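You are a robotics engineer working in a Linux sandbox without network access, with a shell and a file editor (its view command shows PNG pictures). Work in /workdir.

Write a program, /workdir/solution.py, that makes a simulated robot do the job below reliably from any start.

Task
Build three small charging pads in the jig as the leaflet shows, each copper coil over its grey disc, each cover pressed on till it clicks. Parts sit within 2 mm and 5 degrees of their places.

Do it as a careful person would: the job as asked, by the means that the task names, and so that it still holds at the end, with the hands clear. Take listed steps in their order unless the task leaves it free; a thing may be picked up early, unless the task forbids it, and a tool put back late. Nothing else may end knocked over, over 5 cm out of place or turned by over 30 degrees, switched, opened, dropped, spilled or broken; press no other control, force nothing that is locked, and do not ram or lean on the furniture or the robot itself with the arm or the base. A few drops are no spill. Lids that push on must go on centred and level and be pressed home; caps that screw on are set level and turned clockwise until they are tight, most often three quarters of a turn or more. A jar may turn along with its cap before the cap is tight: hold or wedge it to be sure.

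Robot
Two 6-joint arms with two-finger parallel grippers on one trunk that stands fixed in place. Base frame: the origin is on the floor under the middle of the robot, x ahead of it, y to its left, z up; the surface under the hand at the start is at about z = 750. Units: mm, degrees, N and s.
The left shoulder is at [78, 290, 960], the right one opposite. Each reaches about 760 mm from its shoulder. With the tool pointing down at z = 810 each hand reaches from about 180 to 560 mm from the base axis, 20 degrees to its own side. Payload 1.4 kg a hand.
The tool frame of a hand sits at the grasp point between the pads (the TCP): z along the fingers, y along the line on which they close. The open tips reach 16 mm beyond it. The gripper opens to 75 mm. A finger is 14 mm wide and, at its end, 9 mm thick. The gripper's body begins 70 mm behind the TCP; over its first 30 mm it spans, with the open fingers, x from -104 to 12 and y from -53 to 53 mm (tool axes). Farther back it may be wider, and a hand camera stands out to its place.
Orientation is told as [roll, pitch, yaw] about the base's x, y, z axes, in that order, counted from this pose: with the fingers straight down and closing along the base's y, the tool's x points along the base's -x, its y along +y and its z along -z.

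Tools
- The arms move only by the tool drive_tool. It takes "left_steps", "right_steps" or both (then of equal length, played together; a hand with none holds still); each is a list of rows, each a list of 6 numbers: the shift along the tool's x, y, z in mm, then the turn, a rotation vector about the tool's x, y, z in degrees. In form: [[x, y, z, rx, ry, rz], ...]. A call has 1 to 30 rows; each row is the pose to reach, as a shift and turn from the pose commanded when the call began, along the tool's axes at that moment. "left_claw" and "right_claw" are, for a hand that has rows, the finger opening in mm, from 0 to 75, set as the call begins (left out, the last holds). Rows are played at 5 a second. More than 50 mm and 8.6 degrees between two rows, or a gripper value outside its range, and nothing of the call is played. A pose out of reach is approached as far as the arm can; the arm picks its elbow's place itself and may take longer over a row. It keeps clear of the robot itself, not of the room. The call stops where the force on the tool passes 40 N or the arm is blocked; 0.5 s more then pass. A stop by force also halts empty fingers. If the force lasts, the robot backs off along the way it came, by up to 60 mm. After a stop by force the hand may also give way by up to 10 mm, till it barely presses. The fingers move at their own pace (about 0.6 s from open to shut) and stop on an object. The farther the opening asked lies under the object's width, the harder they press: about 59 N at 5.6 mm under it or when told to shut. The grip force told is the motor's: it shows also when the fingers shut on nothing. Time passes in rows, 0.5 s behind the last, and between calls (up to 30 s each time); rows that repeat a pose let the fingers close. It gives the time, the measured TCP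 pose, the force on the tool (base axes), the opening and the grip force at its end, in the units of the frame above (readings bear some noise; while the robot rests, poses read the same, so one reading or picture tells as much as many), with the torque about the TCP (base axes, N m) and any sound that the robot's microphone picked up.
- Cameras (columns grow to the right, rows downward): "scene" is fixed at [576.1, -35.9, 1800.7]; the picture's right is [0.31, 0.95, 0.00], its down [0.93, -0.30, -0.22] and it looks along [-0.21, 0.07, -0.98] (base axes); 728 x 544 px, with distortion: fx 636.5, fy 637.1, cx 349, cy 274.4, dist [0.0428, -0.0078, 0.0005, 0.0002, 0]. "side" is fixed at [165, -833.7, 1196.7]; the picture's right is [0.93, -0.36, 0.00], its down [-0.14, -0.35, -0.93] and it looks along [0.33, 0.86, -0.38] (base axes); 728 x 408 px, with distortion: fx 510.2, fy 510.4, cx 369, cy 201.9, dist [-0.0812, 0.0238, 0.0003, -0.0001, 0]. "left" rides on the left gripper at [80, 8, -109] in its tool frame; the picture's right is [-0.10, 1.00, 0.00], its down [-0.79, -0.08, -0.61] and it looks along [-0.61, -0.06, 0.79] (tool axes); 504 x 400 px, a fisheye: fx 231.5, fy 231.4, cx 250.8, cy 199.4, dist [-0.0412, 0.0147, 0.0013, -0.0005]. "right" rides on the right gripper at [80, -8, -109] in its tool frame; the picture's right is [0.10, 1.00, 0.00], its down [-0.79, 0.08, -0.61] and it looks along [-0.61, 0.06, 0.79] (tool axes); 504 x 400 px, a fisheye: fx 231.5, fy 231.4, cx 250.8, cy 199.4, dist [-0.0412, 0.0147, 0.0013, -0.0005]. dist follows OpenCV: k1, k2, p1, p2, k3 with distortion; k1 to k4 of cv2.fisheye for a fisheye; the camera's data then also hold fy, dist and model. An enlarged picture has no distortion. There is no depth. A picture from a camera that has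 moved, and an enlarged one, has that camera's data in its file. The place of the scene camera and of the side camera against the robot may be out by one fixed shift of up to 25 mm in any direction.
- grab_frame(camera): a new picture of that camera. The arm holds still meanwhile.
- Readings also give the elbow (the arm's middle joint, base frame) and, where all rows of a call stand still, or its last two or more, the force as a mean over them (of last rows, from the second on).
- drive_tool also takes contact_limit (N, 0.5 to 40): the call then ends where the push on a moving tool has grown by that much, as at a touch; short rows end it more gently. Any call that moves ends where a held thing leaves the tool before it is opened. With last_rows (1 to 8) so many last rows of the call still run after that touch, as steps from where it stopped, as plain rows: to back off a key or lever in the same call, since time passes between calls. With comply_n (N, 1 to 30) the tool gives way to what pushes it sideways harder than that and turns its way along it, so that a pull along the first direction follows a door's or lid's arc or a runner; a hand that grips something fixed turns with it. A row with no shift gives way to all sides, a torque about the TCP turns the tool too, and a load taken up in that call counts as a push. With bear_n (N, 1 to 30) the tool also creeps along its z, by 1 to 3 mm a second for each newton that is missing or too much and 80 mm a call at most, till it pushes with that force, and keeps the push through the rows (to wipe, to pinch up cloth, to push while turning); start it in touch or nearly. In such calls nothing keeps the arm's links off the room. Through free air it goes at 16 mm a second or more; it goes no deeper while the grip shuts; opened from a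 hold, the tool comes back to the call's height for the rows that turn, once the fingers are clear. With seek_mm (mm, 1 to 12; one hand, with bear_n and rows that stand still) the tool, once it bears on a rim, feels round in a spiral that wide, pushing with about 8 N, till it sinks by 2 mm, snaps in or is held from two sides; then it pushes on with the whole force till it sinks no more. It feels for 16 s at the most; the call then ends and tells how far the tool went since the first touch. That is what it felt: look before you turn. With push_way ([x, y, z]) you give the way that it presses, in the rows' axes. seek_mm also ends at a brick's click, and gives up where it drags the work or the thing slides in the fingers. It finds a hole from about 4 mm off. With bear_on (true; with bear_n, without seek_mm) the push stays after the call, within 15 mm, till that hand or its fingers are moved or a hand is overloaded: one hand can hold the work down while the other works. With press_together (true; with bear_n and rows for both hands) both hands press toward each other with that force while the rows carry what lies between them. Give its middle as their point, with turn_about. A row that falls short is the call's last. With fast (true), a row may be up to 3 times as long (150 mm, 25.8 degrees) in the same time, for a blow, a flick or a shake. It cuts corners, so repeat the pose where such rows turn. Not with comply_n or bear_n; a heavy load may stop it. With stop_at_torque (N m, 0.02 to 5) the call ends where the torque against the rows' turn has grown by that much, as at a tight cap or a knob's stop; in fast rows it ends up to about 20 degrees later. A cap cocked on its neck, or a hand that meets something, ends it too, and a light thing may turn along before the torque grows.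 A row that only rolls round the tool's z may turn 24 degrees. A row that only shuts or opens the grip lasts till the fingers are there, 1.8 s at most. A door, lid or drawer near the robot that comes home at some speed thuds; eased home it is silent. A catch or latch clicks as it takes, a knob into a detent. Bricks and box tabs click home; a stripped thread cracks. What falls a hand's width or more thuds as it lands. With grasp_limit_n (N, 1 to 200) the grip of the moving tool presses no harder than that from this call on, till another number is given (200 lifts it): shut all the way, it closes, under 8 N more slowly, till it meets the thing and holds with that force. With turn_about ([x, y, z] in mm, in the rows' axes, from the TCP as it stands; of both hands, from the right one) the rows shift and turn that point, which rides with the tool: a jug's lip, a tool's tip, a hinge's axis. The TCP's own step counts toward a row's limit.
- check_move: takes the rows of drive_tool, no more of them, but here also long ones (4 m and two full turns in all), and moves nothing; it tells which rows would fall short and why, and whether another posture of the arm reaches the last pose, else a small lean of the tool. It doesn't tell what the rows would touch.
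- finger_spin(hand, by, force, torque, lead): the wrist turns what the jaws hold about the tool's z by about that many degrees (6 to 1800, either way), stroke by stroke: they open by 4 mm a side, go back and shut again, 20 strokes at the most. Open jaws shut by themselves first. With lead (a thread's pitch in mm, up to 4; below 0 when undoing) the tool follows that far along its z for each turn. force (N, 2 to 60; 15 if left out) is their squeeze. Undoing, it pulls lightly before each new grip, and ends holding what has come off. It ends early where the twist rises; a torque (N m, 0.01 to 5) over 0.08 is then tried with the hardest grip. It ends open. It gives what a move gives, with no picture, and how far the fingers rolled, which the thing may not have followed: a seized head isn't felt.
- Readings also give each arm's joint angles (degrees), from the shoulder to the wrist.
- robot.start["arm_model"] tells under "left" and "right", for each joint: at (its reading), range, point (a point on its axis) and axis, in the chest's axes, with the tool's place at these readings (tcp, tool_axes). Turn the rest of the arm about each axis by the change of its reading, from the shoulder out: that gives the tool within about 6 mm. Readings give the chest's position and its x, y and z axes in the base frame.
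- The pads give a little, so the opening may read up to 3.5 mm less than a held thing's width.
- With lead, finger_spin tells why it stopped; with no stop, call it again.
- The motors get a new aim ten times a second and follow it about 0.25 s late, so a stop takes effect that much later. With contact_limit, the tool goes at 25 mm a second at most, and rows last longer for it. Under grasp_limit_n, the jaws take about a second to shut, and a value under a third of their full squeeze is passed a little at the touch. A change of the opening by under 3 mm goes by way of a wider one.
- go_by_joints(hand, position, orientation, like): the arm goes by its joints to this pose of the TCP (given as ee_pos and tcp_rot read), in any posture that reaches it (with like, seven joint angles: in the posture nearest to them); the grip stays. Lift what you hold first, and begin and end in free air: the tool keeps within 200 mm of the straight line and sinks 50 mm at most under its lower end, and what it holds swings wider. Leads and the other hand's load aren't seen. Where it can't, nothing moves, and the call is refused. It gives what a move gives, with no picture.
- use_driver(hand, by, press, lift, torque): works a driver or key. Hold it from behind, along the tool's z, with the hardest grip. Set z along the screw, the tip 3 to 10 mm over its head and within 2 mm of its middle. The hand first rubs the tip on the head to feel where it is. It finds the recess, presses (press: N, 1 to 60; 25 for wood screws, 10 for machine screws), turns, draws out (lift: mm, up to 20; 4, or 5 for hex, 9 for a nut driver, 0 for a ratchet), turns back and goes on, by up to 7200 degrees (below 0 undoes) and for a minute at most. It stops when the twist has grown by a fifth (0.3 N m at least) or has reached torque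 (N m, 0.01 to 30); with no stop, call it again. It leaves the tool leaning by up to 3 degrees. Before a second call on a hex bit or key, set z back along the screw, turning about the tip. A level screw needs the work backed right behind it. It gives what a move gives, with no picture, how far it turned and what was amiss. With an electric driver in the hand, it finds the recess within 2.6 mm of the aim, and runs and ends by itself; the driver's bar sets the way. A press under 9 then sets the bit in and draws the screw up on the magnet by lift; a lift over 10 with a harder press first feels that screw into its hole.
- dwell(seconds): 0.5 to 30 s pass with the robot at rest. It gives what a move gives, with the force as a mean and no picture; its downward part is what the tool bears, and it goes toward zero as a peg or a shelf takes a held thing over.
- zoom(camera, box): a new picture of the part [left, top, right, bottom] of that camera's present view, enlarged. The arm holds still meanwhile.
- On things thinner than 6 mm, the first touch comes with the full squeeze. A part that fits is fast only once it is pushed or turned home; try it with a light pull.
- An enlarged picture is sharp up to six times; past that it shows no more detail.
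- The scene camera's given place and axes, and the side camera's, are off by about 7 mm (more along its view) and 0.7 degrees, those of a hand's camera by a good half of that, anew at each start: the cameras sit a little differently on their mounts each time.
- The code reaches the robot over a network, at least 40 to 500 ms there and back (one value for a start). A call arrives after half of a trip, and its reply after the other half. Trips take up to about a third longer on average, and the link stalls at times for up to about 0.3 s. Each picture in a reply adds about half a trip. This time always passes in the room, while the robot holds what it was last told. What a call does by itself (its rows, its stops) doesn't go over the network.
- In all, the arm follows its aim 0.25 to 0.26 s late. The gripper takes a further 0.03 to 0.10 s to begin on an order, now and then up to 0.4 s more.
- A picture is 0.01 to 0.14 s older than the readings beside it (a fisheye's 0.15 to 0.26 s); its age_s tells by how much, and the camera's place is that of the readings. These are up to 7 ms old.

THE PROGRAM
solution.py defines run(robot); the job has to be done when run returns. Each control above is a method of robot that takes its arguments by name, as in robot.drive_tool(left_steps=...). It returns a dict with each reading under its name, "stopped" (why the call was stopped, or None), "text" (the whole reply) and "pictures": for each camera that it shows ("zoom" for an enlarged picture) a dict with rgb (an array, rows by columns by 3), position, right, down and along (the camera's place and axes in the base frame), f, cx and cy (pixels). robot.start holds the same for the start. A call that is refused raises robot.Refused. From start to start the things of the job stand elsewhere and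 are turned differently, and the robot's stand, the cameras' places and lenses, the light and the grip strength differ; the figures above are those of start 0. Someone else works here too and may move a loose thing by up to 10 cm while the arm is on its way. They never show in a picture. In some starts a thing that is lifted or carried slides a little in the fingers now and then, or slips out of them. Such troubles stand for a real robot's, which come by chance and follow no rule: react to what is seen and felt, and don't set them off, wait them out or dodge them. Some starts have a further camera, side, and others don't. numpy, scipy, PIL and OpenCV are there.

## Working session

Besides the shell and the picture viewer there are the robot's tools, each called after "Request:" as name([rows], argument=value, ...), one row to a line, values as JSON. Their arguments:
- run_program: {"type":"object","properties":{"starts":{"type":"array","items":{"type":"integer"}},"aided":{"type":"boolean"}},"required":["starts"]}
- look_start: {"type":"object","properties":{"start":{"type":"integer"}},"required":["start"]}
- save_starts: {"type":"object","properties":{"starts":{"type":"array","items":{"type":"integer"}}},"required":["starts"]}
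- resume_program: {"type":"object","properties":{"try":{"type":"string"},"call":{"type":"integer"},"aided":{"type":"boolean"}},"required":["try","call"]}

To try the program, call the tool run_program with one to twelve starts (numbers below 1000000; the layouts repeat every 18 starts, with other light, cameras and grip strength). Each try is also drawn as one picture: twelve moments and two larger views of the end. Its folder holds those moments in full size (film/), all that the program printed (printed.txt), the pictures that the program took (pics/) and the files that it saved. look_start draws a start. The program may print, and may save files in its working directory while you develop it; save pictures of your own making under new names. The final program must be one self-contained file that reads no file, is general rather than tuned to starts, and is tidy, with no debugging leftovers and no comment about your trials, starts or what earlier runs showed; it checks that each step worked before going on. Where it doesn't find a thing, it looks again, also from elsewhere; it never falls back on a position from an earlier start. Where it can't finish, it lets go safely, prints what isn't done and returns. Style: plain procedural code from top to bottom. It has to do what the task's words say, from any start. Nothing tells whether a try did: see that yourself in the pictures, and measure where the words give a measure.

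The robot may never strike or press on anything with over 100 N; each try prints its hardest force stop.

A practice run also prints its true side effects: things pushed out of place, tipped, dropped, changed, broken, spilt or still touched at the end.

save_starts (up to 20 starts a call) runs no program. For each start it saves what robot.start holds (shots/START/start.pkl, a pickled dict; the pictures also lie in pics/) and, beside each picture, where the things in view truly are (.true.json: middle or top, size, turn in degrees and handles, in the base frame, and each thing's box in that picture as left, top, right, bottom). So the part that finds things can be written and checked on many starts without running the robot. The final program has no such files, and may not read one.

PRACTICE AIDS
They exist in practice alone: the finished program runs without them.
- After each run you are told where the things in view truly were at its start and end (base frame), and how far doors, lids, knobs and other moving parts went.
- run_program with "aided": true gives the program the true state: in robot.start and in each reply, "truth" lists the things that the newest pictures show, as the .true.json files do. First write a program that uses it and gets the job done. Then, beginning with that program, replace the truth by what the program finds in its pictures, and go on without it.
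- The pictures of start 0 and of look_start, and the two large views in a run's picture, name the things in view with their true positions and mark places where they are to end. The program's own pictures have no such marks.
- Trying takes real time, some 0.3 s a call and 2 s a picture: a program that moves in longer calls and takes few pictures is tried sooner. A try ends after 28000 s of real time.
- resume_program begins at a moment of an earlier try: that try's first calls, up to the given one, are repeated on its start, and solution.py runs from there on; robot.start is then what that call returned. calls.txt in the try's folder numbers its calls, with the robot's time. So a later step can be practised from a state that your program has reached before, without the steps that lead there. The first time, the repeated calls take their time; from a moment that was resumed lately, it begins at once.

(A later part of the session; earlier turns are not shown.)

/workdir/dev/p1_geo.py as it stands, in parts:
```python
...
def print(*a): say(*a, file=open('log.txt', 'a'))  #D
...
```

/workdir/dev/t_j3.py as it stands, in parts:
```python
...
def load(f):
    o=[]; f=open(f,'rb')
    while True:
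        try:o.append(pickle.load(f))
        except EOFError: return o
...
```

```bash
cd /workdir; cat dev/p1_geo.py; cat dev/x4.py; cat dev/build.sh dev/show.py
```

```text
"""Builds three charging pads in the jig: shells, ferrite discs, coils, circuit boards, then covers.

The scene camera gives a map of the table. The hand cameras match edge models of the things against their
pictures, which tells where the hand truly is and how a part sits in it. Units are mm, degrees and N.
"""
import itertools
import time
import pickle  #D

import cv2
import numpy as np

np.set_printoptions(precision=2, suppress=True, linewidth=220)  #D
say = print  #D
def print(*a): say(*a, file=open('log.txt', 'a'))  #D
# ---------------------------------------------------------------- poses

UP = np.array([0.0, 0.0, 1.0])
POINTING_DOWN = np.diag([-1.0, 1.0, -1.0])


def pose(p=(0, 0, 0), R=None):
    T = np.eye(4)
    T[:3, 3] = p
    if R is not None:
        T[:3, :3] = R
    return T


def turn(v):
    """Rotation matrix of a rotation vector in degrees."""
    return cv2.Rodrigues(np.radians(np.asarray(v, float)))[0]


def turn_vector(R):
    return np.degrees(cv2.Rodrigues(np.ascontiguousarray(R))[0].ravel())


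def flat(x, y, z, yaw=0):
    return pose((x, y, z), turn((0, 0, yaw)))


def inv(T):
    return pose(-T[:3, :3].T @ T[:3, 3], T[:3, :3].T)


def apply(T, P):
    return np.asarray(P, float) @ T[:3, :3].T + T[:3, 3]


def gap(A, B):
    """Shift and turn from pose A to pose B, in the axes both are given in."""
    return np.concatenate([B[:3, 3] - A[:3, 3], turn_vector(B[:3, :3] @ A[:3, :3].T)])


def nudged(T, d):
    return pose(T[:3, 3] + d[:3], turn(d[3:]) @ T[:3, :3])


def raised(T, height):
    return pose(T[:3, 3] + height * UP, T[:3, :3])


def yaw_of(T):
    return np.degrees(np.arctan2(T[1, 0], T[0, 0]))


def tilt_of(T):
    return np.degrees(np.arccos(np.clip(T[2, 2], -1, 1)))


def tilted(T, tilts):
    """The pose T and copies of it tipped all round by each of the angles tilts."""
    ways = [(tilt, a) for tilt in tilts for a in np.radians(range(0, 360, 90 if tilt < 15 else 45))]
    return [T] + [nudged(T, tilt * np.array([0, 0, 0, np.cos(a), np.sin(a), 0])) for tilt, a in ways]


def tool_axes(angles):
    """The tool's axes for the robot's [roll, pitch, yaw]."""
    roll, pitch, yaw = angles
    return turn((0, 0, yaw)) @ turn((0, pitch, 0)) @ turn((roll, 0, 0)) @ POINTING_DOWN


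def tool_angles(T):
    R = T[:3, :3] @ POINTING_DOWN
    return np.degrees([np.arctan2(R[2, 1], R[2, 2]), -np.arcsin(R[2, 0]), np.arctan2(R[1, 0], R[0, 0])])


# ---------------------------------------------------------------- edge models

ANY, DARK, LIGHT, REDDER = (0, 0, 0), (-1, -1, -1), (1, 1, 1), (1, 0, 0)


def ring(r, z, x=0.0, y=0.0, n=32):
    a = np.arange(n) * 2 * np.pi / n
    return np.c_[x + r * np.cos(a), y + r * np.sin(a), np.full(n, z)]


def rounded(hx, hy, r, z, n=3):
    out = []
    for k, (sx, sy) in enumerate(((1, 1), (-1, 1), (-1, -1), (1, -1))):
        a = (k + np.arange(n + 1) / n) * np.pi / 2
        out.append(np.c_[sx * (hx - r) + r * np.cos(a), sy * (hy - r) + r * np.sin(a), np.full(n + 1, z)])
    return np.vstack(out)


def square(x0, x1, y0, y1, z):
    y0, y1 = sorted((y0, y1))
    return np.array([[x0, y0, z], [x1, y0, z], [x1, y1, z], [x0, y1, z]], float)


def solid(*rings, weight=1.0, tone=ANY, foot=True, holes=()):
    """A convex body through stacked rings of equally many corners, with upright holes (x, y, radius).

    tone is the colour it is expected to have over its background; foot tells whether its lowest edge shows.
    """
    V = np.array(rings)
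    n = V.shape[1]
    side = np.cross(np.roll(V[1:], -1, 1) - V[:-1], V[1:] - np.roll(V[:-1], -1, 1))
    side /= np.linalg.norm(side, axis=2, keepdims=True)
    up = np.tile(UP, (1, n, 1))
    faces = np.concatenate([-up, side, up])
    around = np.concatenate([V, np.roll(V, -1, 1), faces[:-1], faces[1:]], 2)[0 if foot else 1:]
    upright = np.concatenate([V[:-1], V[1:], side, np.roll(side, 1, 1)], 2)
    planes = np.r_[np.c_[side.reshape(-1, 3), (side * V[:-1]).sum(2).ravel()],
                   [[0, 0, -1, -V[0, 0, 2]], [0, 0, 1, V[-1, 0, 2]]]]
    mid = V.mean((0, 1))
    return dict(edges=np.r_[around.reshape(-1, 12), upright.reshape(-1, 12)], planes=planes, weight=weight,
                tone=tone, ball=np.r_[mid, np.linalg.norm(V - mid, axis=2).max()], holes=holes)


def bore(x, y, r, z):
    """The two rims of a hole through a plate of thickness z."""
    edges = []
    for height, face in ((0, -UP), (z, UP)):
        loop = ring(r, height, x, y, 20)
        inward = np.cross(UP, np.roll(loop, -1, 0) - loop)
        edges.append(np.c_[loop, np.roll(loop, -1, 0), inward / np.linalg.norm(inward[0]), np.tile(face, (20, 1))])
    return dict(edges=np.vstack(edges), weight=1.0, tone=ANY)


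def plate(*rings, holes, **looks):
    return [solid(*rings, holes=holes, **looks)] + [bore(*hole, rings[-1][0, 2]) for hole in holes]


def block(x0, x1, y0, y1, z0, z1, **looks):
    return solid(square(x0, x1, y0, y1, z0), square(x0, x1, y0, y1, z1), **looks)


def post(r, z0, z1, chamfer, x, y, **looks):
    return solid(ring(r, z0, x, y, 16), ring(r, z1 - 1, x, y, 16), ring(r - chamfer, z1, x, y, 16), **looks)


def mark(loop, tone=ANY):
    """An outline on a top face."""
    out = 0.001 * np.cross(np.roll(loop, -1, 0) - loop, UP)
    return dict(edges=np.c_[loop, np.roll(loop, -1, 0), out + UP, out - UP], weight=1.0, tone=tone)


def contour(points, outward):
    """A dark silhouette line of a finger as the hand's camera sees it."""
    P = np.array(points, float)
    facing, out = np.tile([0.6, 0, -0.8], (len(P) - 1, 1)), 0.001 * np.array(outward)
    return dict(edges=np.c_[P[:-1], P[1:], out + facing, out - facing], weight=1.0, tone=DARK)


def model(pieces, step=1.5, unseen=()):
    """Points along the pieces' edges, with direction, both face normals, weight and tone.

    unseen are boxes that the fingers must keep clear of but the pictures are not matched to.
    """
    E = np.vstack([p['edges'] for p in pieces])
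    W = np.concatenate([np.full(len(p['edges']), p['weight']) for p in pieces])
    tone = np.vstack([np.tile(p['tone'], (len(p['edges']), 1)) for p in pieces])
    D = E[:, 3:6] - E[:, :3]
    L = np.linalg.norm(D, axis=1)
    n = np.maximum(1, np.round(L / step).astype(int))
    k = np.repeat(np.arange(len(E)), n)
    t = np.concatenate([(np.arange(i) + 0.5) / i for i in n])
    solids = [p for p in pieces if 'planes' in p]
    return dict(P=E[k, :3] + t[:, None] * D[k], D=(D / L[:, None])[k], N1=E[k, 6:9], N2=E[k, 9:12],
                W=(W * np.minimum(1, L / step))[k], tone=tone[k],
                solids=solids, balls=np.array([p['ball'] for p in solids]).reshape(-1, 4),
                bulk=[p['planes'] for p in solids + [block(*box) for box in unseen]])


# ---------------------------------------------------------------- the things
# A part's frame lies in the middle of its underside, with x along a pad's length and the tab at -x.
# A tray's frame lies at the height on which its parts rest.

TABLE, RESTING = 750.0, 766.0
FLOOR, POST_X, PINS_X, PEGS_X = 3.9, 10.45, -24.55, 30.1
NESTS = (100, 0, -100)
ROUND = ('disc', 'coil')
FINGERTIP = np.array([[7.0, 0, 17.2], [-4.9, 0, 17.2]])


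def wall(sides, chamfers):
    sides = np.array(sides, float)
    return solid(square(*sides, -9.9), square(*sides, 3.1), square(*sides + 1.35 * np.array(chamfers), 4.7))


def nest(y):
    pieces = [block(-35.6, 35.6, y - 20.7, y + 20.7, -9.9, 0), wall((39.35, 43.4, y - 22, y + 22), (1, 0, 0, 0))]
    for s in (1, -1):
        pieces.append(wall((-43.4, -39.35, y + 7 * s, y + 22 * s), (0, -1, 0, 0)))
        pieces += [wall((x, x + 14, y + 28.45 * s, y + 32.4 * s), (0, 0, s, 0)) for x in (-36, 22)]
    return pieces


def peg(y):
    return [post(4.05, 0, 6.1, 1, PEGS_X, y, foot=False),
            solid(ring(10.95, -10.4, PEGS_X, y, 16), ring(10.95, 0, PEGS_X, y, 16), weight=0.4)]


def rack(rails):
    return model([mark(square(-140, 140, -52.6, 52.6, -10.9), REDDER)], 2,
                 [(-140, 140, -52.6, 52.6, -16, -11)] + [(*rail, -11, 0) for rail in rails])


def washer(profile, hole):
    return plate(*(ring(r, z, n=48) for r, z in profile), holes=[(0, 0, hole)])


def finger_bulk(s):
    rings = [square(x, 7.8, 0, s * t, z) for x, t, z in ((-52, 27, -66), (-24, 7.5, -10), (-5, 2.5, 16))]
    return [solid(rings[0], rings[1], weight=0), solid(rings[1], rings[2], weight=0)]


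def finger_outline(s):
    return [contour([(7, 0, 16), (-4.9, 0, 15.6), (-24, 0, -10), (-31.8, 0, -25)], (0, -s, 0)),
            contour([(7, 0, 16), (7, 1.2 * s, 16)], (0.6, 0, 0.8)),
            contour([(7.8, 3.1 * s, 13), (7.8, 7.5 * s, -12), (7.8, 14.9 * s, -30)], (0, s, 0))]


MODELS = {
    'jig': model([mark(square(-55.5, 55.05, -154.35, 154.35, -9.9), REDDER)] + sum(map(nest, NESTS), []), 2,
                 [(-55, 55, -154, 154, -18, -12)]),
    'peg board': model([mark(square(-64.8, 64.8, -224.85, 224.85, -10.4), REDDER)] + sum(map(peg, range(-190, 191, 76)), []), 2,
                       [(-65, 65, -225, 225, -16, -11)] + [(-54, -41, y - 12, y + 12, -11, 0) for y in NESTS]),
    'shell rack': rack([(x - 20, x + 20, y - 3.5, y + 3.5) for x in (-100, 0, 100) for y in (-22.5, 22.5)]),
    'cover rack': rack([(x + s - 3, x + s + 3, -47, 47) for x in (-100, 0, 100) for s in (-13, 13)]),
    'shell': model([solid(rounded(38.9, 28.05, 9, 0), rounded(38.9, 28.05, 9, 2.55), tone=DARK),
                    mark(rounded(36.5, 25.55, 6.75, 3), LIGHT), block(-50.85, -38.9, -4.95, 4.95, 0, 2.6, tone=DARK),
                    mark(square(-50.4, -42.9, 0.75, 3.1, 2.63), LIGHT), mark(square(-50.4, -42.9, -3.1, -0.75, 2.63), LIGHT),
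                    post(4.35, FLOOR, 9.9, 0.95, POST_X, 0, tone=DARK), post(1.4, FLOOR, 9.35, 1, PINS_X, 14, tone=DARK),
                    post(2.4, FLOOR, 9.35, 1, PINS_X, -14, tone=DARK)]),
    'disc': model(washer([(21.93, 0), (22.57, 0.46), (22.57, 1.55), (21.93, 2.01)], 5.35)),
    'coil': model(washer([(19.62, 0), (20.03, 0.87), (19.62, 1.73)], 5.1) + [mark(ring(8.6, 1.76, n=24), LIGHT)]),
    'board': model(plate(square(-8.35, 8.35, -21.95, 21.95, 0), square(-8.35, 8.35, -21.95, 21.95, 1.4),
                         holes=[(0, 14.05, 2), (0, -14.05, 3)])
                   + [block(-8.1, -3.9, -5.5, 5.5, 1.43, 4.3, tone=REDDER), block(-2, 6, 0, 8, 1.43, 2.8, tone=DARK)], 1),
    'cover': model([solid(rounded(39.1, 27.9, 8.8, 0), rounded(39.1, 27.9, 8.8, 8.4), rounded(38.85, 27.65, 8.55, 9.8)),
                    mark(rounded(34.05, 23, 4.85, 9.83), DARK)]),
}
FINGER_BULKS = {s: model(finger_bulk(s), 50) for s in (1, -1)}
PALM = model([block(-104, 12, -53, 53, -100, -65, weight=0)], 50)
FINGER_OUTLINES = {s: model(finger_outline(s), 1) for s in (1, -1)}

# What each fixture looks like, and the parts it is stocked with.
STOCK = [
    ('peg board', [('disc', flat(PEGS_X, y, 0)) for y in (190, 114, 38)]
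     + [('coil', flat(PEGS_X, y, 0)) for y in (-190, -114, -38)] + [('board', flat(-47.4, y, 0)) for y in NESTS]),
    ('jig', []),
    ('cover rack', [('cover', flat(x, 0, 0, 90)) for x in (-100, 0, 100)]),
    ('shell rack', [('shell', flat(x, 0, 0, 90)) for x in (-100, 0, 100)]),
]





def regain(cell, part, target):
    for attempt in range(6):
        if part.get('lost') and not find_again(cell, part):
            print('NOTE not found')
            return None
        if is_stray(part):
            any(lies_on(part, other, 3 if other[0] is part['tray'] else 1) for other in free_seats(cell, part))
        if lies_far(cell, part):
            draw_near(cell, part)
            continue
        way = plan(cell, part, target)
        if not way or way['cost'] > 33:
            ways = [w for w in [way] + [plan(cell, part, place(s), rough=s[0] is part['tray']) for s in free_seats(cell, part) if part['kind'] in ('shell', 'cover')] if w]
            way = min(ways, key=lambda w: w['cost'], default=None)
        if not way:
            print('NOTE no plan')
            return None
        print('==', part['kind'], part['T'][:3, 3], 'tilt %.0f yaw %.0f' % (tilt_of(part['T']), yaw_of(part['T'])), way['arm']['name'], way['lean'], '%.0f' % way['cost'], cell['time'])
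        wake(cell, way['arm'])
        if pick(cell, part, way):
            say(part['kind'], 'regained at attempt', attempt)
            return way
        if not part.get('lost'):
            inspect(cell, way['arm'], part, 10)


def run(robot):
    cell = dict(robot=robot, arms=[make_arm(robot.start, name) for name in ('left', 'right')], pads=[{}, {}, {}], snaps=0, loud=True, cap=1e9, shift=1e3)
    take_readings(cell, robot.start)
    map_table(cell)
    for arm in cell['arms'][::-1]:
        wake(cell, arm)
    rng = np.random.default_rng(int(abs(cell['jig']['T'][0, 3]) * 1000))
    for kind, i, count in TESTS:
        part = sorted([b for b in cell['bodies'] if b['kind'] == kind and b['stocked']], key=lambda b: b['T'][0, 3] * (kind in ('shell', 'cover')))[i]
        origin = part['T']
        slot = min(free_seats(cell, part), key=lambda s: np.linalg.norm((place(s) - origin)[:2, 3]))
        k = int(np.argmin([abs(place(seat_of(cell, 'shell', k))[1, 3] - origin[1, 3]) for k in range(3)]))
        target = place(seat_of(cell, 'shell', k)) @ flat(dict(board=PINS_X, disc=POST_X, coil=POST_X).get(kind, 0), 0, 3)
        way = regain(cell, part, target)
        for n in range(count):
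            if not way:
                break
            arm = way['arm']
            f = rng.uniform(0, 0.75) * (rng.random() < 0.8)
            A = origin @ min(like_turns(arm, kind, origin, [35]), key=lambda S: abs(gap(origin @ S, target)[5]))
            T = nudged(A, gap(A, target) * f + np.r_[rng.normal(0, 4, 2), 0, 0, 0, 0])
            T[2, 3] = RESTING + rng.uniform(25, 55)
            travel(cell, arm, raised(T, 15) @ inv(arm['grip']))
            move(cell, arm, T @ inv(arm['grip']))
            if arm['holds']:
                part.update(T=hand_pose(arm) @ arm['grip'], lost=True)
                arm['holds'] = None
                set_claw(cell, arm, arm['width'] + 8)
                print('NOTE test drop', kind, part['T'][:3, 3])
            way = regain(cell, part, target)
            if not way:
                say(kind, 'FAILED', cell['time'])
                print('FAIL', kind)
        if way:
            arm = way['arm']
            T = min([place(slot) @ S for S in like_turns(arm, kind, place(slot), [35])], key=lambda T: strain(cell, arm, T @ way['G']))
            insert(cell, arm, lambda: T, way['G'], 3)
            if arm['holds']:
                let_go(cell, arm)
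                inspect(cell, arm, part, 10)
    for arm in cell['arms']:
        park(cell, arm)
    say(cell['time'])


TESTS = [('board', 0, 2), ('board', 0, 2), ('board', 0, 2), ('cover', 1, 3), ('shell', 1, 3)]
#!/bin/bash
cd /workdir/dev
if [ "$1" = final ]; then cat p1_geo.py p2_vis.py p3_arm.py p4_job.py | grep -v '  #D$' | python -c "
import sys,re
s=re.sub(r'\n{4,}','\n\n\n',sys.stdin.read()); print(s.rstrip())" > ../solution.py
else cat p1_geo.py p2_vis.py p3_arm.py p4_job.py > ../solution.py; fi
cd .. && python -c "import solution" && wc -l solution.py
import sys,pickle,glob,cv2,numpy as np
from PIL import Image
# show.py run cols scale n... ; suffix r = raw (no overlay), c = centre crop
run=sorted(glob.glob(f"/workdir/runs/{sys.argv[1]}*"),key=len)[0]; cols=int(sys.argv[2]); s=float(sys.argv[3]); ims=[]
for a in sys.argv[4:]:
    L=pickle.load(open(f"{run}/look{int(a.rstrip('rcz')):03d}.pkl",'rb')); L.update(L['views'][-1 if 'z' in a else 0]); z=s*(2 if 'c' in a else 1)
    im=cv2.resize(cv2.imdecode(L['jpg'],1),None,fx=z,fy=z,interpolation=cv2.INTER_CUBIC if z>1 else cv2.INTER_AREA)
    if 'r' not in a:
        for U,held in L['marks']:
            for u in (U+0.5)*z-0.5: cv2.circle(im,(int(round(u[0]*16)),int(round(u[1]*16))),10,(255,255,0) if held else (255,0,0),-1,cv2.LINE_AA,4)
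    if 'c' in a: h=im.shape[0]; im=im[int(h*.30):int(h*.30)+h//2,h//4:h//4+h//2].copy()
    cv2.putText(im,a+' '+L['text'],(4,16),0,0.5,(255,255,0),1,cv2.LINE_AA); ims.append(im)
w=max(i.shape[1] for i in ims);h=max(i.shape[0] for i in ims)
W=np.zeros((h*((len(ims)+cols-1)//cols),w*cols,3),np.uint8)
for k,i in enumerate(ims): W[h*(k//cols):h*(k//cols)+i.shape[0],w*(k%cols):w*(k%cols)+i.shape[1]]=i
Image.fromarray(W).save('/workdir/a.png')
```

```bash
cd /workdir; grep -n "NOTE\|above\|inspect\|FAIL\|true coil\|^==" runs/028_start44/log.txt | cut -c1-230 | sed -n 1,80p; ls runs/028_start44 | grep -v look | head -40
```

```text
17:== shell [349.95 424.03 766.  ] to [382.33 -20.88] left (10, 0, 0, -4.5) 13 49.3
36:NOTE slipped shell 38.2 86.0 [380.75 389.66 820.88]
45:NOTE lost shell [380.22 388.28 766.  ]
46:  above [('0.52 0.95', [372.0, 410.0], 17), ('0.23 0.98', [437.0, 403.0], 8), ('0.22 0.99', [452.0, 427.0], 4), ('0.23 0.73', [332.0, 407.0], 2)]
50:  inspect [0.63 0.6  0.6  0.6  0.6  0.6  0.6  0.6  0.6  0.6  0.6 ] [-0.3  -0.52 -1.27  1.98 16.64 -0.46]
51:NOTE found [371.95 409.61 764.73] yaw 79 tilt 17
52:== shell [371.95 409.61 764.73] to [349.5  424.01] left (0, -90, 10.45, 3.9) 27 138.3
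88:  inspect [0.62 0.59 0.59 0.59 0.59] [-0.06 -0.09  0.18  0.16  0.09  0.04]
90:== shell [349.02 423.07 766.  ] to [382.33 -20.88] left (10, 0, 0, -4.5) 15 197.2
129:  NOTE swaying 0.64 0.49 elbow 51
135:  inspect [0.61 0.58 0.58 0.39 0.32 0.23] [ 0.21 -0.04 -0.25 -0.55 -0.15  0.06]
138:== shell [549.11 400.84 766.  ] to [383.94  79.11] left (20, 0, 0, -4.5) 31 277.3
175:  inspect [0.6  0.57 0.57 0.3 ] [ 0.19 -0.11 -0.31 -0.14 -0.43  0.06]
178:== shell [448.71 411.78 766.  ] to [385.54 179.1 ] left (0, 0, 0, -4.5) 4 348.4
218:  inspect [0.59 0.56 0.56 0.36 0.29] [ 0.23 -0.08 -0.1  -0.13  0.03  0.02]
221:== disc [575.09 178.01 766.  ] to [394.42  78.43] left (25, 0, 0, -2.4) 31 418.6
265:  inspect [0.44 0.41 0.4  0.36 0.34 0.33] [ 1.42 -0.64 -2.79 -0.72 -1.16 -0.04]
268:== disc [577.24 254.54 766.  ] to [396.16 178.95] left (20, 0, 0, -2.4) 28 490.9
308:  inspect [0.43 0.42 0.4  0.39 0.37 0.37] [ 1.58 -0.12 -4.18 -0.5  -1.1   0.02]
311:== disc [571.23 101.84 766.  ] to [392.86 -21.39] left (30, 0, 0, -2.4) 36 556.2
359:  inspect [0.36 0.36 0.34 0.34 0.33 0.31] [-0.12 -0.21 -1.58 -1.71 -2.32 -0.02]
362:== coil [564.99 -49.58 766.  ] to [396.14 178.9 ] right (30, 0, 0, -1.9) 37 640.5
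381:  NOTE grip changed [ 0.42 -0.02  1.09  0.21  3.22  0.13] 0.43 0.58
407:  inspect [0.51 0.48 0.48 0.46 0.36 0.21] [ 0.95  0.57 -1.91 -0.34 -0.63  0.05]
410:== coil [ 563.17 -125.77  766.  ] to [394.39  78.74] right (20, 0, 0, -1.9) 25 726.9
431:NOTE slipped coil 22.4 768.8 [ 563.35 -126.28  808.91]
441:NOTE lost coil [ 562.63 -126.43  766.  ]
442:  above [('0.46 0.86', [571.0, -124.0], 39)]
446:  inspect [0.21 0.2  0.2  0.15 0.14 0.14 0.14 0.13 0.13 0.12 0.11] [ 16.76   3.07 -13.22  -3.06  23.05  -0.11]
452:NOTE lost coil [ 562.63 -126.43  766.  ]
453:  above [('0.46 0.86', [571.0, -124.0], 39)]
456:  inspect [0.22 0.2  0.15 0.14 0.14 0.1  0.09 0.09] [16.86  5.57 -3.56  1.83 24.98  0.13]
462:NOTE lost coil [ 562.63 -126.43  766.  ]
463:  above [('0.46 0.87', [571.0, -124.0], 39)]
466:  inspect [0.21 0.2  0.2  0.16 0.14 0.14 0.14 0.14 0.14 0.13 0.13] [ 16.61   3.83 -13.32  -2.72  22.33  -0.13]
472:NOTE lost coil [ 562.63 -126.43  766.  ]
473:  above [('0.46 0.86', [571.0, -124.0], 39)]
476:  inspect [0.22 0.2  0.15 0.15 0.14 0.14 0.13 0.09] [16.42  6.06 -3.15  2.32 24.76  0.19]
477:FAIL coil 1
479:== coil [567.57  25.26 766.  ] to [392.91 -20.86] right (30, 0, 0, -1.9) 40 914.9
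522:  inspect [0.51 0.48 0.48 0.48 0.48 0.23] [ 1.5   0.16 -2.99 -0.28 -0.38 -0.09]
525:== board [490.17 -33.17 766.  ] to [357.96 -20.35] right (10, 0, 0, -2.2) 16 993.8
563:  inspect [0.52 0.49 0.49 0.25 0.25 0.23] [-0.9  -0.11 -2.05 -0.23  0.36 -0.12]
566:== board [496.46 167.44 766.  ] to [361.45 179.53] left (10, 0, 0, -2.2) 15 1069.4
609:  inspect [0.6  0.57 0.57 0.57 0.28 0.27] [-0.46 -0.35 -1.46 -0.03 -0.99  0.39]
612:== cover [ 345.14 -239.4   766.  ] to [385.56 178.73] right (30, 0, 0, 1.5) 34 1155.1
618:  NOTE swaying 0.70 0.53 elbow 123
619:  NOTE swaying 0.69 0.53 elbow 123
624:  NOTE swaying 0.68 0.53 elbow 123
625:  NOTE swaying 0.68 0.53 elbow 123
629:  NOTE swaying 0.68 0.53 elbow 123
630:  NOTE swaying 0.68 0.53 elbow 123
634:  NOTE swaying 0.68 0.53 elbow 123
635:  NOTE swaying 0.68 0.53 elbow 123
641:  NOTE swaying 0.71 0.53 elbow 121
642:  NOTE swaying 0.71 0.54 elbow 121
672:  inspect [0.58 0.55 0.55 0.48 0.38 0.35] [ 1.29 -0.64  0.39 -1.5  -0.22 -0.07]
675:== cover [ 443.43 -238.04  766.  ] to [382.16 -21.7 ] right (0, 0, 0, 1.5) 4 1259.8
721:  inspect [0.73 0.7  0.7  0.7  0.7  0.5 ] [ 0.07  0.13  0.01 -0.13  0.39 -0.03]
737:  inspect [0.72 0.69 0.69 0.69 0.69 0.51] [-0.18 -0.23 -1.28  0.15 -0.01  0.5 ]
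calls.txt
cp_1069.pkl
cp_1155.pkl
cp_1259.pkl
cp_1368.pkl
cp_277.pkl
cp_348.pkl
cp_418.pkl
cp_490.pkl
cp_556.pkl
cp_640.pkl
cp_726.pkl
cp_914.pkl
cp_993.pkl
film
film.png
follows.pkl
log.txt
lost779.pkl
lost816.pkl
lost860.pkl
lost895.pkl
lost95.pkl
moves.pkl
pics
printed.txt
solution.py
top.pkl
```

```bash
cd /workdir; sed -n 425,478p runs/028_start44/log.txt | cut -c1-200; python dev/show.py 028_start44 2 1 114r 114zr 115r 115z
```

```text
  look 112 r 0.56 0.61 off [-0.29  0.03 -0.28  0.08  0.14  0.04] pe:0.63/284 co:0.44/315 co:0.48/77 bo:0.57/102 co:0.81/48 co:0.69/163
  servo [ 0.84 -0.01 -1.7   0.2  -0.54 -0.28]
   move 761.1s dq [ 0.    0.    0.39 -0.29  0.    0.  ] miss [ 0.02 -0.06  0.41 -0.55  0.    0.01] [ 0.21  0.2  -1.08]
  look 113 r 0.55 0.61 off [ 0.28 -0.09  0.3  -0.    0.03 -0.01] pe:0.60/279 co:0.45/314 co:0.47/77 bo:0.57/97 co:0.80/48 co:0.68/158
  servo [ 0.58  0.06  0.8   0.19 -0.62 -0.31]
  closed 38.3
NOTE slipped coil 22.4 768.8 [ 563.35 -126.28  808.91]
STOPPED stopped in row 12 (right hand): the held thing left the tool; the commanded pose is now the measured one
   jump miss [ 0.08  0.15 -0.57  0.41  0.03  0.08]
   move 769.9s dq [ 0.01 -1.6  -2.8   4.51 -0.   -0.02] miss [ 0.03  0.44 -0.87  0.63  0.02  0.06] [ 0.48  0.41 -0.08]
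  grip vs plan [ 3.11 -0.    1.5   0.37  0.83  0.22] width 0.0 tips -0.58
   move 772.8s dq [-0.   -1.37 -8.02  9.49 -0.04 -0.04] miss [ 0.05  0.22  0.15 -0.27  0.03 -0.02] [ 0.01  0.38 -2.56]
   move 779.2s dq [-51.36 -43.3   43.85  19.6    2.42 -32.59] miss [ 0.08 -0.43  0.48 -0.16  0.1   0.04] [-1.03  1.02  0.24]
  tray peg board 0.51 [ 0.85  1.07  0.    0.   -0.   -0.13]
  tray cover rack 0.52 [-0.08  1.74  0.   -0.   -0.   -0.09]
  tray shell rack 0.73 [-1.1   1.58  0.    0.    0.    0.04]
NOTE lost coil [ 562.63 -126.43  766.  ]
  above [('0.46 0.86', [571.0, -124.0], 39)]
   move 804.4s dq [ 51.29  46.94 -43.42 -23.15  -2.15  32.61] miss [ 0.07 -0.1   0.49 -0.7  -0.1  -0.16] [ 0.65  1.08 -1.  ]
      true copper coil [597, -161, 769] yaw -81.0 tilt 39
  look 114 r 0.64 0.66 off [-0.55  1.52  0.08 -0.11  0.17  0.1 ] pe:0.62/347 co:0.59/75 bo:0.58/159 co:0.83/44 co:0.72/202
  inspect [0.21 0.2  0.2  0.15 0.14 0.14 0.14 0.13 0.13 0.12 0.11] [ 16.76   3.07 -13.22  -3.06  23.05  -0.11]
   move 810.5s dq [-0.04 -0.46 -7.    7.47 -0.06 -0.04] miss [ 0.03 -0.11 -0.51  0.12 -0.16  0.03] [1.49 1.18 3.64]
   move 816.7s dq [-51.7  -45.8   49.97  16.32   2.3  -32.65] miss [-0.07 -0.2   0.02 -0.03  0.05 -0.  ] [-0.35 -0.41  0.94]
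  tray peg board 0.51 [ 0.87  0.94  0.    0.   -0.   -0.12]
  tray cover rack 0.52 [-0.17  1.81  0.   -0.   -0.   -0.1 ]
  tray shell rack 0.74 [-1.11  1.58  0.    0.    0.    0.03]
NOTE lost coil [ 562.63 -126.43  766.  ]
  above [('0.46 0.86', [571.0, -124.0], 39)]
   move 848.4s dq [ 51.49  43.75 -37.36 -25.96  -2.12  32.68] miss [ 0.02 -0.21  0.32 -0.51 -0.08 -0.17] [1.02 0.55 0.7 ]
  look 116 r 0.63 0.65 off [ 0.39  0.25  0.42 -0.06 -0.1  -0.01] pe:0.62/340 co:0.59/72 bo:0.56/183 co:0.81/49 co:0.72/211
  inspect [0.22 0.2  0.15 0.14 0.14 0.1  0.09 0.09] [16.86  5.57 -3.56  1.83 24.98  0.13]
   move 854.5s dq [-0.03 -0.86 -5.83  6.71 -0.04 -0.04] miss [ 0.06 -0.25  0.92 -0.68  0.01 -0.03] [-0.77  0.33 -1.97]
   move 860.8s dq [-51.49 -42.25  42.05  20.46   2.11 -32.44] miss [ 0.17 -0.08 -0.02 -0.24 -0.    0.32] [1.47 0.29 0.36]
  tray peg board 0.51 [ 0.86  0.88  0.    0.   -0.   -0.12]
  tray cover rack 0.52 [-0.26  1.86  0.    0.    0.   -0.12]
  tray shell rack 0.73 [-1.1   1.58  0.    0.    0.    0.03]
NOTE lost coil [ 562.63 -126.43  766.  ]
  above [('0.46 0.87', [571.0, -124.0], 39)]
   move 883.0s dq [ 51.25  46.41 -42.62 -23.31  -2.08  32.42] miss [ 0.07  0.14 -0.62 -0.26  0.06  0.17] [3.33 1.46 2.17]
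  look 118 r 0.64 0.65 off [-0.65 -0.19 -0.17  0.09 -0.    0.05] pe:0.63/332 co:0.58/76 bo:0.57/152 co:0.83/44 co:0.72/206
  inspect [0.21 0.2  0.2  0.16 0.14 0.14 0.14 0.14 0.14 0.13 0.13] [ 16.61   3.83 -13.32  -2.72  22.33  -0.13]
   move 888.8s dq [-0.04 -0.32 -6.64  6.95 -0.04 -0.03] miss [-0.   -0.29  1.61 -0.61 -0.06 -0.01] [-3.44 -0.71 -5.28]
   move 895.0s dq [-51.27 -45.86  48.26  17.48   2.23 -32.67] miss [ 0.15 -0.28  0.37 -0.25 -0.    0.09] [ 0.08  1.08 -0.14]
  tray peg board 0.52 [ 0.85  0.83  0.    0.    0.   -0.12]
  tray cover rack 0.52 [-0.26  1.89  0.    0.    0.   -0.12]
  tray shell rack 0.73 [-1.1   1.58  0.    0.    0.    0.03]
NOTE lost coil [ 562.63 -126.43  766.  ]
  above [('0.46 0.86', [571.0, -124.0], 39)]
   move 914.9s dq [ 51.09  44.06 -38.16 -25.48  -2.1   32.41] miss [-0.02  0.14 -0.49 -0.37 -0.08 -0.14] [3.47 0.75 1.58]
  look 120 r 0.64 0.66 off [ 0.78 -1.21 -0.17  0.01 -0.   -0.1 ] pe:0.63/337 co:0.59/73 bo:0.57/176 co:0.82/48 co:0.73/215
  inspect [0.22 0.2  0.15 0.15 0.14 0.14 0.13 0.09] [16.42  6.06 -3.15  2.32 24.76  0.19]
FAIL coil 1
CHECKPOINT 914.9
```

View /workdir/a.png

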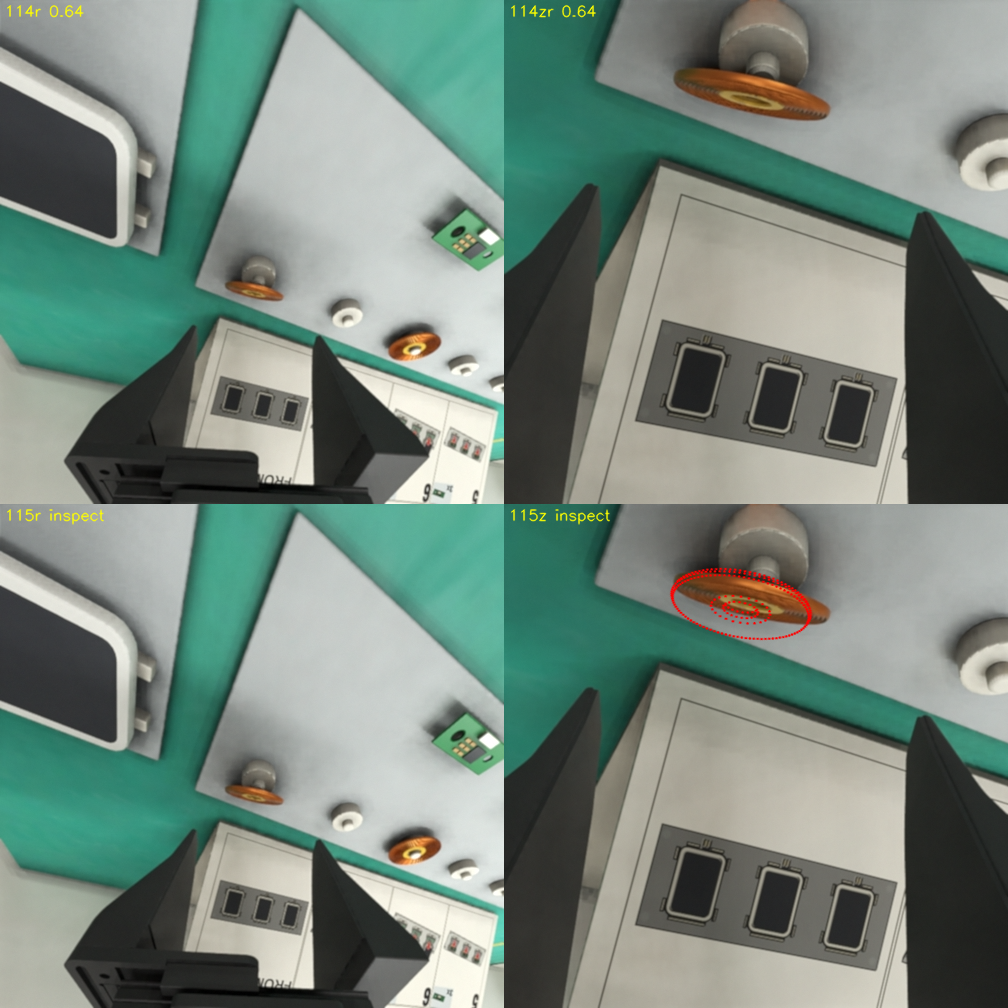

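```bash
cd /workdir; for d in runs/02[1-8]*; do [ -f $d/log.txt ] && awk -v d=$(basename $d) '/^==/{last=$0} /closed/{c=NR} /move [0-9.]+s/{t=$2; if(!after[c]){after[c]=1; t0=t}} /NOTE slipped/{print d, substr(last,1,60), "|", $0; f=1} /NOTE found/{if(f)print "        ", $0; f=0}' $d/log.txt; done | cut -c1-200; grep -c "" /dev/null; python - <<'E'
import pickle
f=open('/workdir/runs/028_start51/moves.pkl','rb');s={}
while True:
    try:m=pickle.load(f)
    except EOFError:break
    for l in m['text'].splitlines():
        k=l.split(':')[0][:40]
        s.setdefault(k,[0,l]);s[k][0]+=1
for k,v in s.items():print(v[0],v[1][:200])
E
```

```text
021_start21 == coil [607.7    7.46 766.  ] to [434.63 -42.16] left (35,  | NOTE slipped coil 11.0 660.1 [600.93  11.11 805.21]
         NOTE found [608.6    7.08 765.48] yaw -28 tilt 1
021_start25 == shell [408.21 340.61 766.  ] to [396.63   0.66] left (0,  | NOTE slipped shell 39.7 319.0 [450.74 196.61 816.83]
026_start37 == coil [593.65 -89.62 766.  ] to [425.67 108.97] right (25, | NOTE slipped coil 22.1 653.2 [539.93 -12.82 825.77]
         NOTE found [564.02 -30.63 761.48] yaw -2 tilt 19
026_start39 == coil [579.39 -82.31 766.  ] to [404.63  44.54] right (25, | NOTE slipped coil 23.6 779.9 [576.21 -85.47 796.15]
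         NOTE found [579.81 -81.55 765.59] yaw 22 tilt 1
026_start43 == disc [580.75 101.21 766.  ] to [ 406.98 -109.68] left (25 | NOTE slipped disc 29.8 430.4 [575.55 101.27 792.6 ]
         NOTE found [580.37 101.29 765.74] yaw -21 tilt 0
028_start38 == disc [596.95  43.57 766.  ] to [436.01  -8.64] left (30,  | NOTE slipped disc 25.5 540.2 [468.94  -4.85 833.45]
         NOTE found [598.77  43.4  765.31] yaw -0 tilt 0
028_start41 == cover [ 397.27 -386.94  766.  ] to [350.22  27.84] right  | NOTE slipped cover 43.3 1366.7 [352.38  30.06 801.07]
         NOTE found [351.25  28.2  771.3 ] yaw 180 tilt 0
028_start44 == shell [349.95 424.03 766.  ] to [382.33 -20.88] left (10, | NOTE slipped shell 38.2 86.0 [380.75 389.66 820.88]
         NOTE found [371.95 409.61 764.73] yaw 79 tilt 17
028_start44 == coil [ 563.17 -125.77  766.  ] to [394.39  78.74] right ( | NOTE slipped coil 22.4 768.8 [ 563.35 -126.28  808.91]
028_start52 == disc [609.5  136.17 766.  ] to [ 430.76 -146.1 ] left (30 | NOTE slipped disc 19.9 465.0 [490.79 -76.93 830.58]
         NOTE found [582.27  39.84 763.14] yaw -4 tilt 19
028_start52 == cover [ 486.74 -363.83  766.  ] to [420.37 -46.24] right  | NOTE slipped cover 30.7 1503.1 [ 484.35 -292.88  826.02]
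         NOTE found [ 487.04 -345.38  761.51] yaw 86 tilt 7
0
295 time: 20.1
295 left_ee_pos: [259.5, 450.2, 958.9]
295 left_tcp_rot: [-0.1, 1.0, 0.3]
295 left_contact_force: [4.1, 1.3, 1.7]
295 left_torque: [0.08, 0.07, 0.02]
295 left_gripper_width: 75.0
295 left_gripper_force: 0.0
295 left_joint angles: [-31.4, 4.1, 0.0, 105.3, 71.5, 90.5, -31.1]
295 left_elbow: [93.0, 317.7, 1222.1]
295 right_ee_pos: [452.4, -152.5, 896.2]
295 right_tcp_rot: [0.4, 0.6, 0.2]
295 right_contact_force: [-3.9, -1.2, -1.5]
295 right_torque: [0.07, 0.01, 0.0]
295 right_gripper_width: 74.8
295 right_gripper_force: 0.1
295 right_joint angles: [18.5, 46.3, 0.0, 58.9, 75.3, 89.5, 18.3]
295 right_elbow: [261.8, -235.4, 1136.8]
186 right joints allow a turn about the tool's z of: [100.0, -140.0]
295 chest position: [-0.2, 0.1, 960.0]
295 chest axes: [[1.0, 0.0, 0.0], [0.0, 1.0, 0.0], [0.0, 0.0, 1.0]]
39 left_mean force: [3.87, 1.61, 1.15]
39 right_mean force: [-5.25, -1.97, -1.92]
109 left joints allow a turn about the tool's z of: [10.0, -80.0]
2 heard: snap
```

```bash
cd /workdir; grep -n "^== cover\|SOUND\|pressed\|  down\|true .*cover\|placed\|STOPPED\|NOTE" runs/028_start51/log.txt | tail -40 | cut -c1-220; cat runs/028_start51/printed.txt | tail; ls runs/028_start51 | grep -v "look\|cp_"; tail -5 runs/028_start51/calls.txt | cut -c1-300
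```

```text
679:  down 2 [ 0.27 -0.13  2.35 -0.66 -1.27 -0.12] lowest 2.37 [-3.  -1.7  4.4]
685:  placed [-0.23 -0.39  0.23 -0.28 -0.5  -0.53] tilt 0.6
687:== cover [ 545.06 -397.34  766.  ] to [ 384.07 -174.11] right (0, 0, 0, 1.5) 5 1089.0
708:      true top cover [513, -385, 793] yaw -4.0 tilt 1
712:      true top cover [357, -161, 820] yaw -90.0 tilt 1
715:      true top cover [355, -161, 788] yaw -90.0 tilt 1
719:      true top cover [358, -160, 781] yaw -90.0 tilt 1
723:      true top cover [355, -161, 777] yaw -90.0 tilt 0
725:  down 2 [-0.   -0.39  0.67 -0.58 -0.02 -0.37] lowest 0.00 [-3.4 -2.3  3.7]
738:SOUND heard: snap
740:  pressed 12 [ 0.8 -1.1 14.6]
744:      true top cover [356, -160, 776] yaw -90.0 tilt 0
747:  placed [ 0.38  0.11 -0.4  -0.19  0.22  0.06] tilt 0.3
749:== cover [ 444.94 -391.5   766.  ] to [383.24 -73.2 ] right (0, 0, 0, 1.5) 4 1188.5
761:      true top cover [414, -379, 796] yaw -4.0 tilt 1
765:      true top cover [357, -60, 821] yaw -90.0 tilt 1
768:      true top cover [356, -59, 788] yaw -90.0 tilt 1
772:      true top cover [359, -57, 782] yaw -90.0 tilt 1
776:      true top cover [357, -59, 780] yaw -90.0 tilt 1
780:      true top cover [358, -58, 780] yaw -90.0 tilt 1
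784:      true top cover [356, -60, 777] yaw -90.0 tilt 1
786:  down 2 [-0.01 -0.33  0.99 -0.54 -0.34 -0.29] lowest 0.00 [-4.5 -2.2  4.1]
792:      true top cover [356, -60, 776] yaw -90.0 tilt 1
794:  down 7 [ 0.11 -0.18  0.77 -0.54 -0.35 -0.25] lowest 0.00 [-0.9 -1.6  5.1]
797:      true top cover [356, -60, 776] yaw -90.0 tilt 0
812:  pressed 12 [-0.6 -0.2 14.1]
825:  pressed 28 [ 2.5 -1.2 25.9]
831:  placed [ 0.17  0.08 -0.03 -0.33  0.4   0.01] tilt 0.5
833:== cover [ 345.01 -387.1   766.  ] to [381.44  26.33] right (0, 0, 0, 1.5) 3 1315.8
845:      true top cover [316, -373, 797] yaw -4.0 tilt 1
849:      true top cover [355, 41, 822] yaw -90.0 tilt 1
852:      true top cover [354, 39, 789] yaw -90.0 tilt 1
856:      true top cover [358, 41, 780] yaw -90.0 tilt 1
860:      true top cover [357, 40, 779] yaw -90.0 tilt 1
864:      true top cover [356, 41, 780] yaw -90.0 tilt 1
871:      true top cover [356, 40, 777] yaw -90.0 tilt 1
873:  down 2 [-0.1   0.09  1.06 -0.24 -0.41  0.48] lowest 0.00 [-5.8 -6.3  3.1]
874:SOUND heard: snap
879:      true top cover [356, 40, 776] yaw -90.0 tilt 0
882:  placed [-0.08 -0.1   0.13 -0.36  0.4   0.15] tilt 0.5
[5, 5, 5] 2 1400.9
calls.txt
film
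film.png
follows.pkl
log.txt
moves.pkl
pics
printed.txt
solution.py
top.pkl
718 1387.9 s drive_tool
719 1388.7 s zoom
720 1389.0 s zoom
721 1394.4 s drive_tool
722 1400.9 s drive_tool
```

```bash
cd /workdir; sed -n 782,832p runs/028_start51/log.txt | cut -c1-200; ls runs/028_start51/pics | tail -5; ls runs/028_start51/film; f=$(ls runs/028_start51/pics/*.true.json 2>/dev/null | tail -1); echo $f; [ -n "$f" ] && head -c 1200 $f
```

```text
  servo [ 0.64  0.44  1.38 -0.01 -0.98  0.18]
   move 1247.9s dq [0.   1.03 0.   0.   0.   0.  ] miss [-0.04 -0.47  0.1   0.19 -0.    0.03] [ 0.12 -0.21  2.77]
      true top cover [356, -60, 777] yaw -90.0 tilt 1
  look 213 r 0.57 0.57 off [ 0.16  0.42  0.4   0.   -0.03  0.08] pe:0.75/137 di:0.48/70 co:0.55/111 bo:0.55/186 ji:0.55/650 co:0.77/182 sh:0.53/112 sh:0.53/125 sh:0.48/268 he:0.67/557
  down 2 [-0.01 -0.33  0.99 -0.54 -0.34 -0.29] lowest 0.00 [-4.5 -2.2  4.1]
   move 1252.2s dq [ 0.    1.15  0.   -0.9   0.    0.  ] miss [ 0.05 -1.15  0.04  0.77  0.06  0.05] [-0.11  0.16  7.64]
      true bottom shell [350, -60, 773] yaw -90.0 tilt 1
      true ferrite disc [367, -59, 773] yaw -61.0 tilt 1
      true copper coil [367, -60, 775] yaw -100.0 tilt 1
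      true circuit board [332, -59, 774] yaw -90.0 tilt 1
      true top cover [356, -60, 776] yaw -90.0 tilt 1
  look 214 r 0.56 0.57 off [-0.03 -0.22  0.05  0.01  0.07  0.  ] pe:0.69/137 di:0.49/70 co:0.54/111 bo:0.55/186 ji:0.54/646 co:0.76/182 sh:0.59/154 sh:0.52/121 sh:0.47/268 he:0.67/556
  down 7 [ 0.11 -0.18  0.77 -0.54 -0.35 -0.25] lowest 0.00 [-0.9 -1.6  5.1]
   move 1256.7s dq [0. 0. 0. 0. 0. 0.] miss [-0.08  0.03 -0.01  0.   -0.14 -0.09] [ 0.1 -0.2 -0.1]
   move 1261.0s dq [-0.02 -2.57 -1.76  4.3  -0.01 -0.03] miss [-0.1   0.03 -0.29  0.05 -0.17 -0.17] [1.32 0.58 0.88]
      true top cover [356, -60, 776] yaw -90.0 tilt 0
  look 215 r 0.57 0.56 off [-0.46  0.12 -0.4  -0.07  0.03  0.  ] pe:0.75/149 di:0.41/63 co:0.53/99 bo:0.54/164 ji:0.57/671 co:0.77/189 sh:0.49/108 sh:0.46/104 sh:0.45/250
  inspect [0.74 0.71 0.71 0.71 0.51 0.4 ] [-0.01 -0.05 -0.86  0.27  0.68 -0.01]
   move 1267.4s dq [ 0.15 -1.49 -1.8   3.77  0.19 -0.06] miss [-0.03 -0.19  0.1  -0.08  0.08 -0.03] [ 0.36 -0.3   0.73]
  look 217 r 0.58 0.58 off [ 0.28  0.25  0.25  0.11 -0.07  0.05] pe:0.83/82 di:0.37/58 co:0.50/91 bo:0.55/148 ji:0.61/506 co:0.72/147 co:0.77/181 sh:0.43/65 sh:0.45/97 sh:0.44/228
   move 1272.6s dq [ 0.05  2.35  1.9  -3.94 -0.04  0.11] miss [ 0.01 -0.05  0.18 -0.29 -0.09  0.14] [ 0.    0.53 -0.43]
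  look 218 r 0.60 0.59 off [-0.02 -0.36 -0.2  -0.09  0.14 -0.06] pe:0.77/155 di:0.43/64 co:0.55/101 bo:0.55/167 ji:0.59/754 co:0.70/436 co:0.77/198 sh:0.51/136 sh:0.44/99 sh:0.46/253
  servo [ 0.1   0.25 -5.39  0.08  0.04  0.02]
   move 1278.1s dq [ 0.    0.79  0.   -0.5   0.   -0.17] miss [ 0.04 -0.22 -0.15 -0.13  0.04  0.01] [1.63 1.25 1.73]
  look 219 r 0.61 0.59 off [ 0.1   0.03 -0.14  0.11 -0.05 -0.04] pe:0.77/156 di:0.42/65 co:0.55/103 bo:0.56/172 ji:0.59/726 co:0.70/483 co:0.76/201 sh:0.53/134 sh:0.45/100 sh:0.46/259
  servo [ 1.9   1.46 -1.71  0.26 -0.21 -0.22]
   move 1282.4s dq [0.  0.  0.4 0.  0.  0. ] miss [-0.14 -0.05  0.17 -0.08 -0.07 -0.06] [-0.01 -0.97 -0.27]
  look 220 r 0.61 0.59 off [-0.49  0.58  0.03 -0.09 -0.04  0.08] pe:0.79/148 di:0.44/65 co:0.54/102 bo:0.56/171 ji:0.59/758 co:0.70/474 co:0.76/195 sh:0.53/148 sh:0.48/108 sh:0.47/257
  servo [-0.63 -0.36 -0.17 -0.    0.16 -0.24]
   move 1287.1s dq [ 0.01  0.74  0.47 -1.33  0.09  0.26] miss [ 0.05 -0.01  0.06 -0.03  0.09  0.1 ] [-0.17  0.01 -0.16]
  pressed 12 [-0.6 -0.2 14.1]
   jump miss [-0.02  1.51  0.99 -0.95 -0.03  0.19]
      true ferrite disc [366, -59, 773] yaw -61.0 tilt 0
      true circuit board [331, -60, 774] yaw -90.0 tilt 0
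  look 221 r 0.59 0.59 off [ 0.25  0.04  1.84  0.06 -0.1   0.02] pe:0.79/144 di:0.45/65 co:0.54/101 bo:0.53/169 ji:0.57/795 co:0.71/403 co:0.78/186 sh:0.50/161 sh:0.45/113 sh:0.46/254
  servo [-4.67 -3.37 -0.3  -0.78  1.19  0.2 ]
   move 1298.5s dq [ 0.    0.    0.   -1.27  0.    0.3 ] miss [ 0.   -0.24 -0.31 -0.04 -0.02 -0.02] [2.22 1.55 2.46]
  look 222 r 0.60 0.59 off [-0.35 -0.18 -1.74 -0.03  0.15  0.02] pe:0.77/154 di:0.44/66 co:0.54/103 bo:0.56/174 ji:0.59/745 co:0.70/462 co:0.76/198 sh:0.51/133 sh:0.48/107 sh:0.46/262
  servo [ 1.91  1.45 -0.24  0.25 -0.19  0.47]
   move 1303.6s dq [ 0.    0.    0.    0.5   0.   -0.32] miss [-0.07 -0.04  0.02  0.11 -0.04  0.03] [-0.18 -0.51  0.28]
  look 223 r 0.61 0.59 off [-0.02  0.34 -0.28 -0.03 -0.06 -0.01] pe:0.79/148 di:0.45/66 co:0.55/102 bo:0.55/172 ji:0.60/757 co:0.71/457 co:0.77/194 sh:0.49/141 sh:0.48/110 sh:0.47/259
  servo [-0.07 -0.21 -0.55 -0.08  0.27  0.22]
   move 1307.9s dq [ 0.08  0.58  0.83 -1.66  0.09 -0.13] miss [ 0.19  0.1  -0.12  0.34  0.02 -0.3 ] [-1.59  0.18  0.03]
  pressed 28 [ 2.5 -1.2 25.9]
   jump miss [ 0.03  1.49  0.85 -1.14 -0.32 -0.58]
   move 1315.8s dq [-0.03 -1.49 -0.85  1.14  0.32  0.58] miss [-0.03  0.2  -0.04  0.09  0.06 -0.  ] [-0.31 -0.7  -1.1 ]
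      true circuit board [331, -59, 774] yaw -90.0 tilt 0
  look 224 r 0.57 0.57 off [ 0.63 -0.82  0.09  0.1   0.03 -0.09] pe:0.76/153 di:0.42/63 co:0.51/99 bo:0.56/163 ji:0.57/689 co:0.77/189 sh:0.48/129 sh:0.47/99 sh:0.45/247
  inspect [0.72 0.69 0.69 0.69 0.69 0.39] [-0.08  0.21  0.04  0.06  0.03  0.24]
  placed [ 0.17  0.08 -0.03 -0.33  0.4   0.01] tilt 0.5
CHECKPOINT 1315.8
769_zoom.png
775_zoom.json
775_zoom.png
776_zoom.json
776_zoom.png
00_0s.png
01_57s.png
02_97s.png
03_159s.png
04_231s.png
05_336s.png
06_478s.png
07_662s.png
08_910s.png
09_1066s.png
10_1248s.png
11_1401s.png
```

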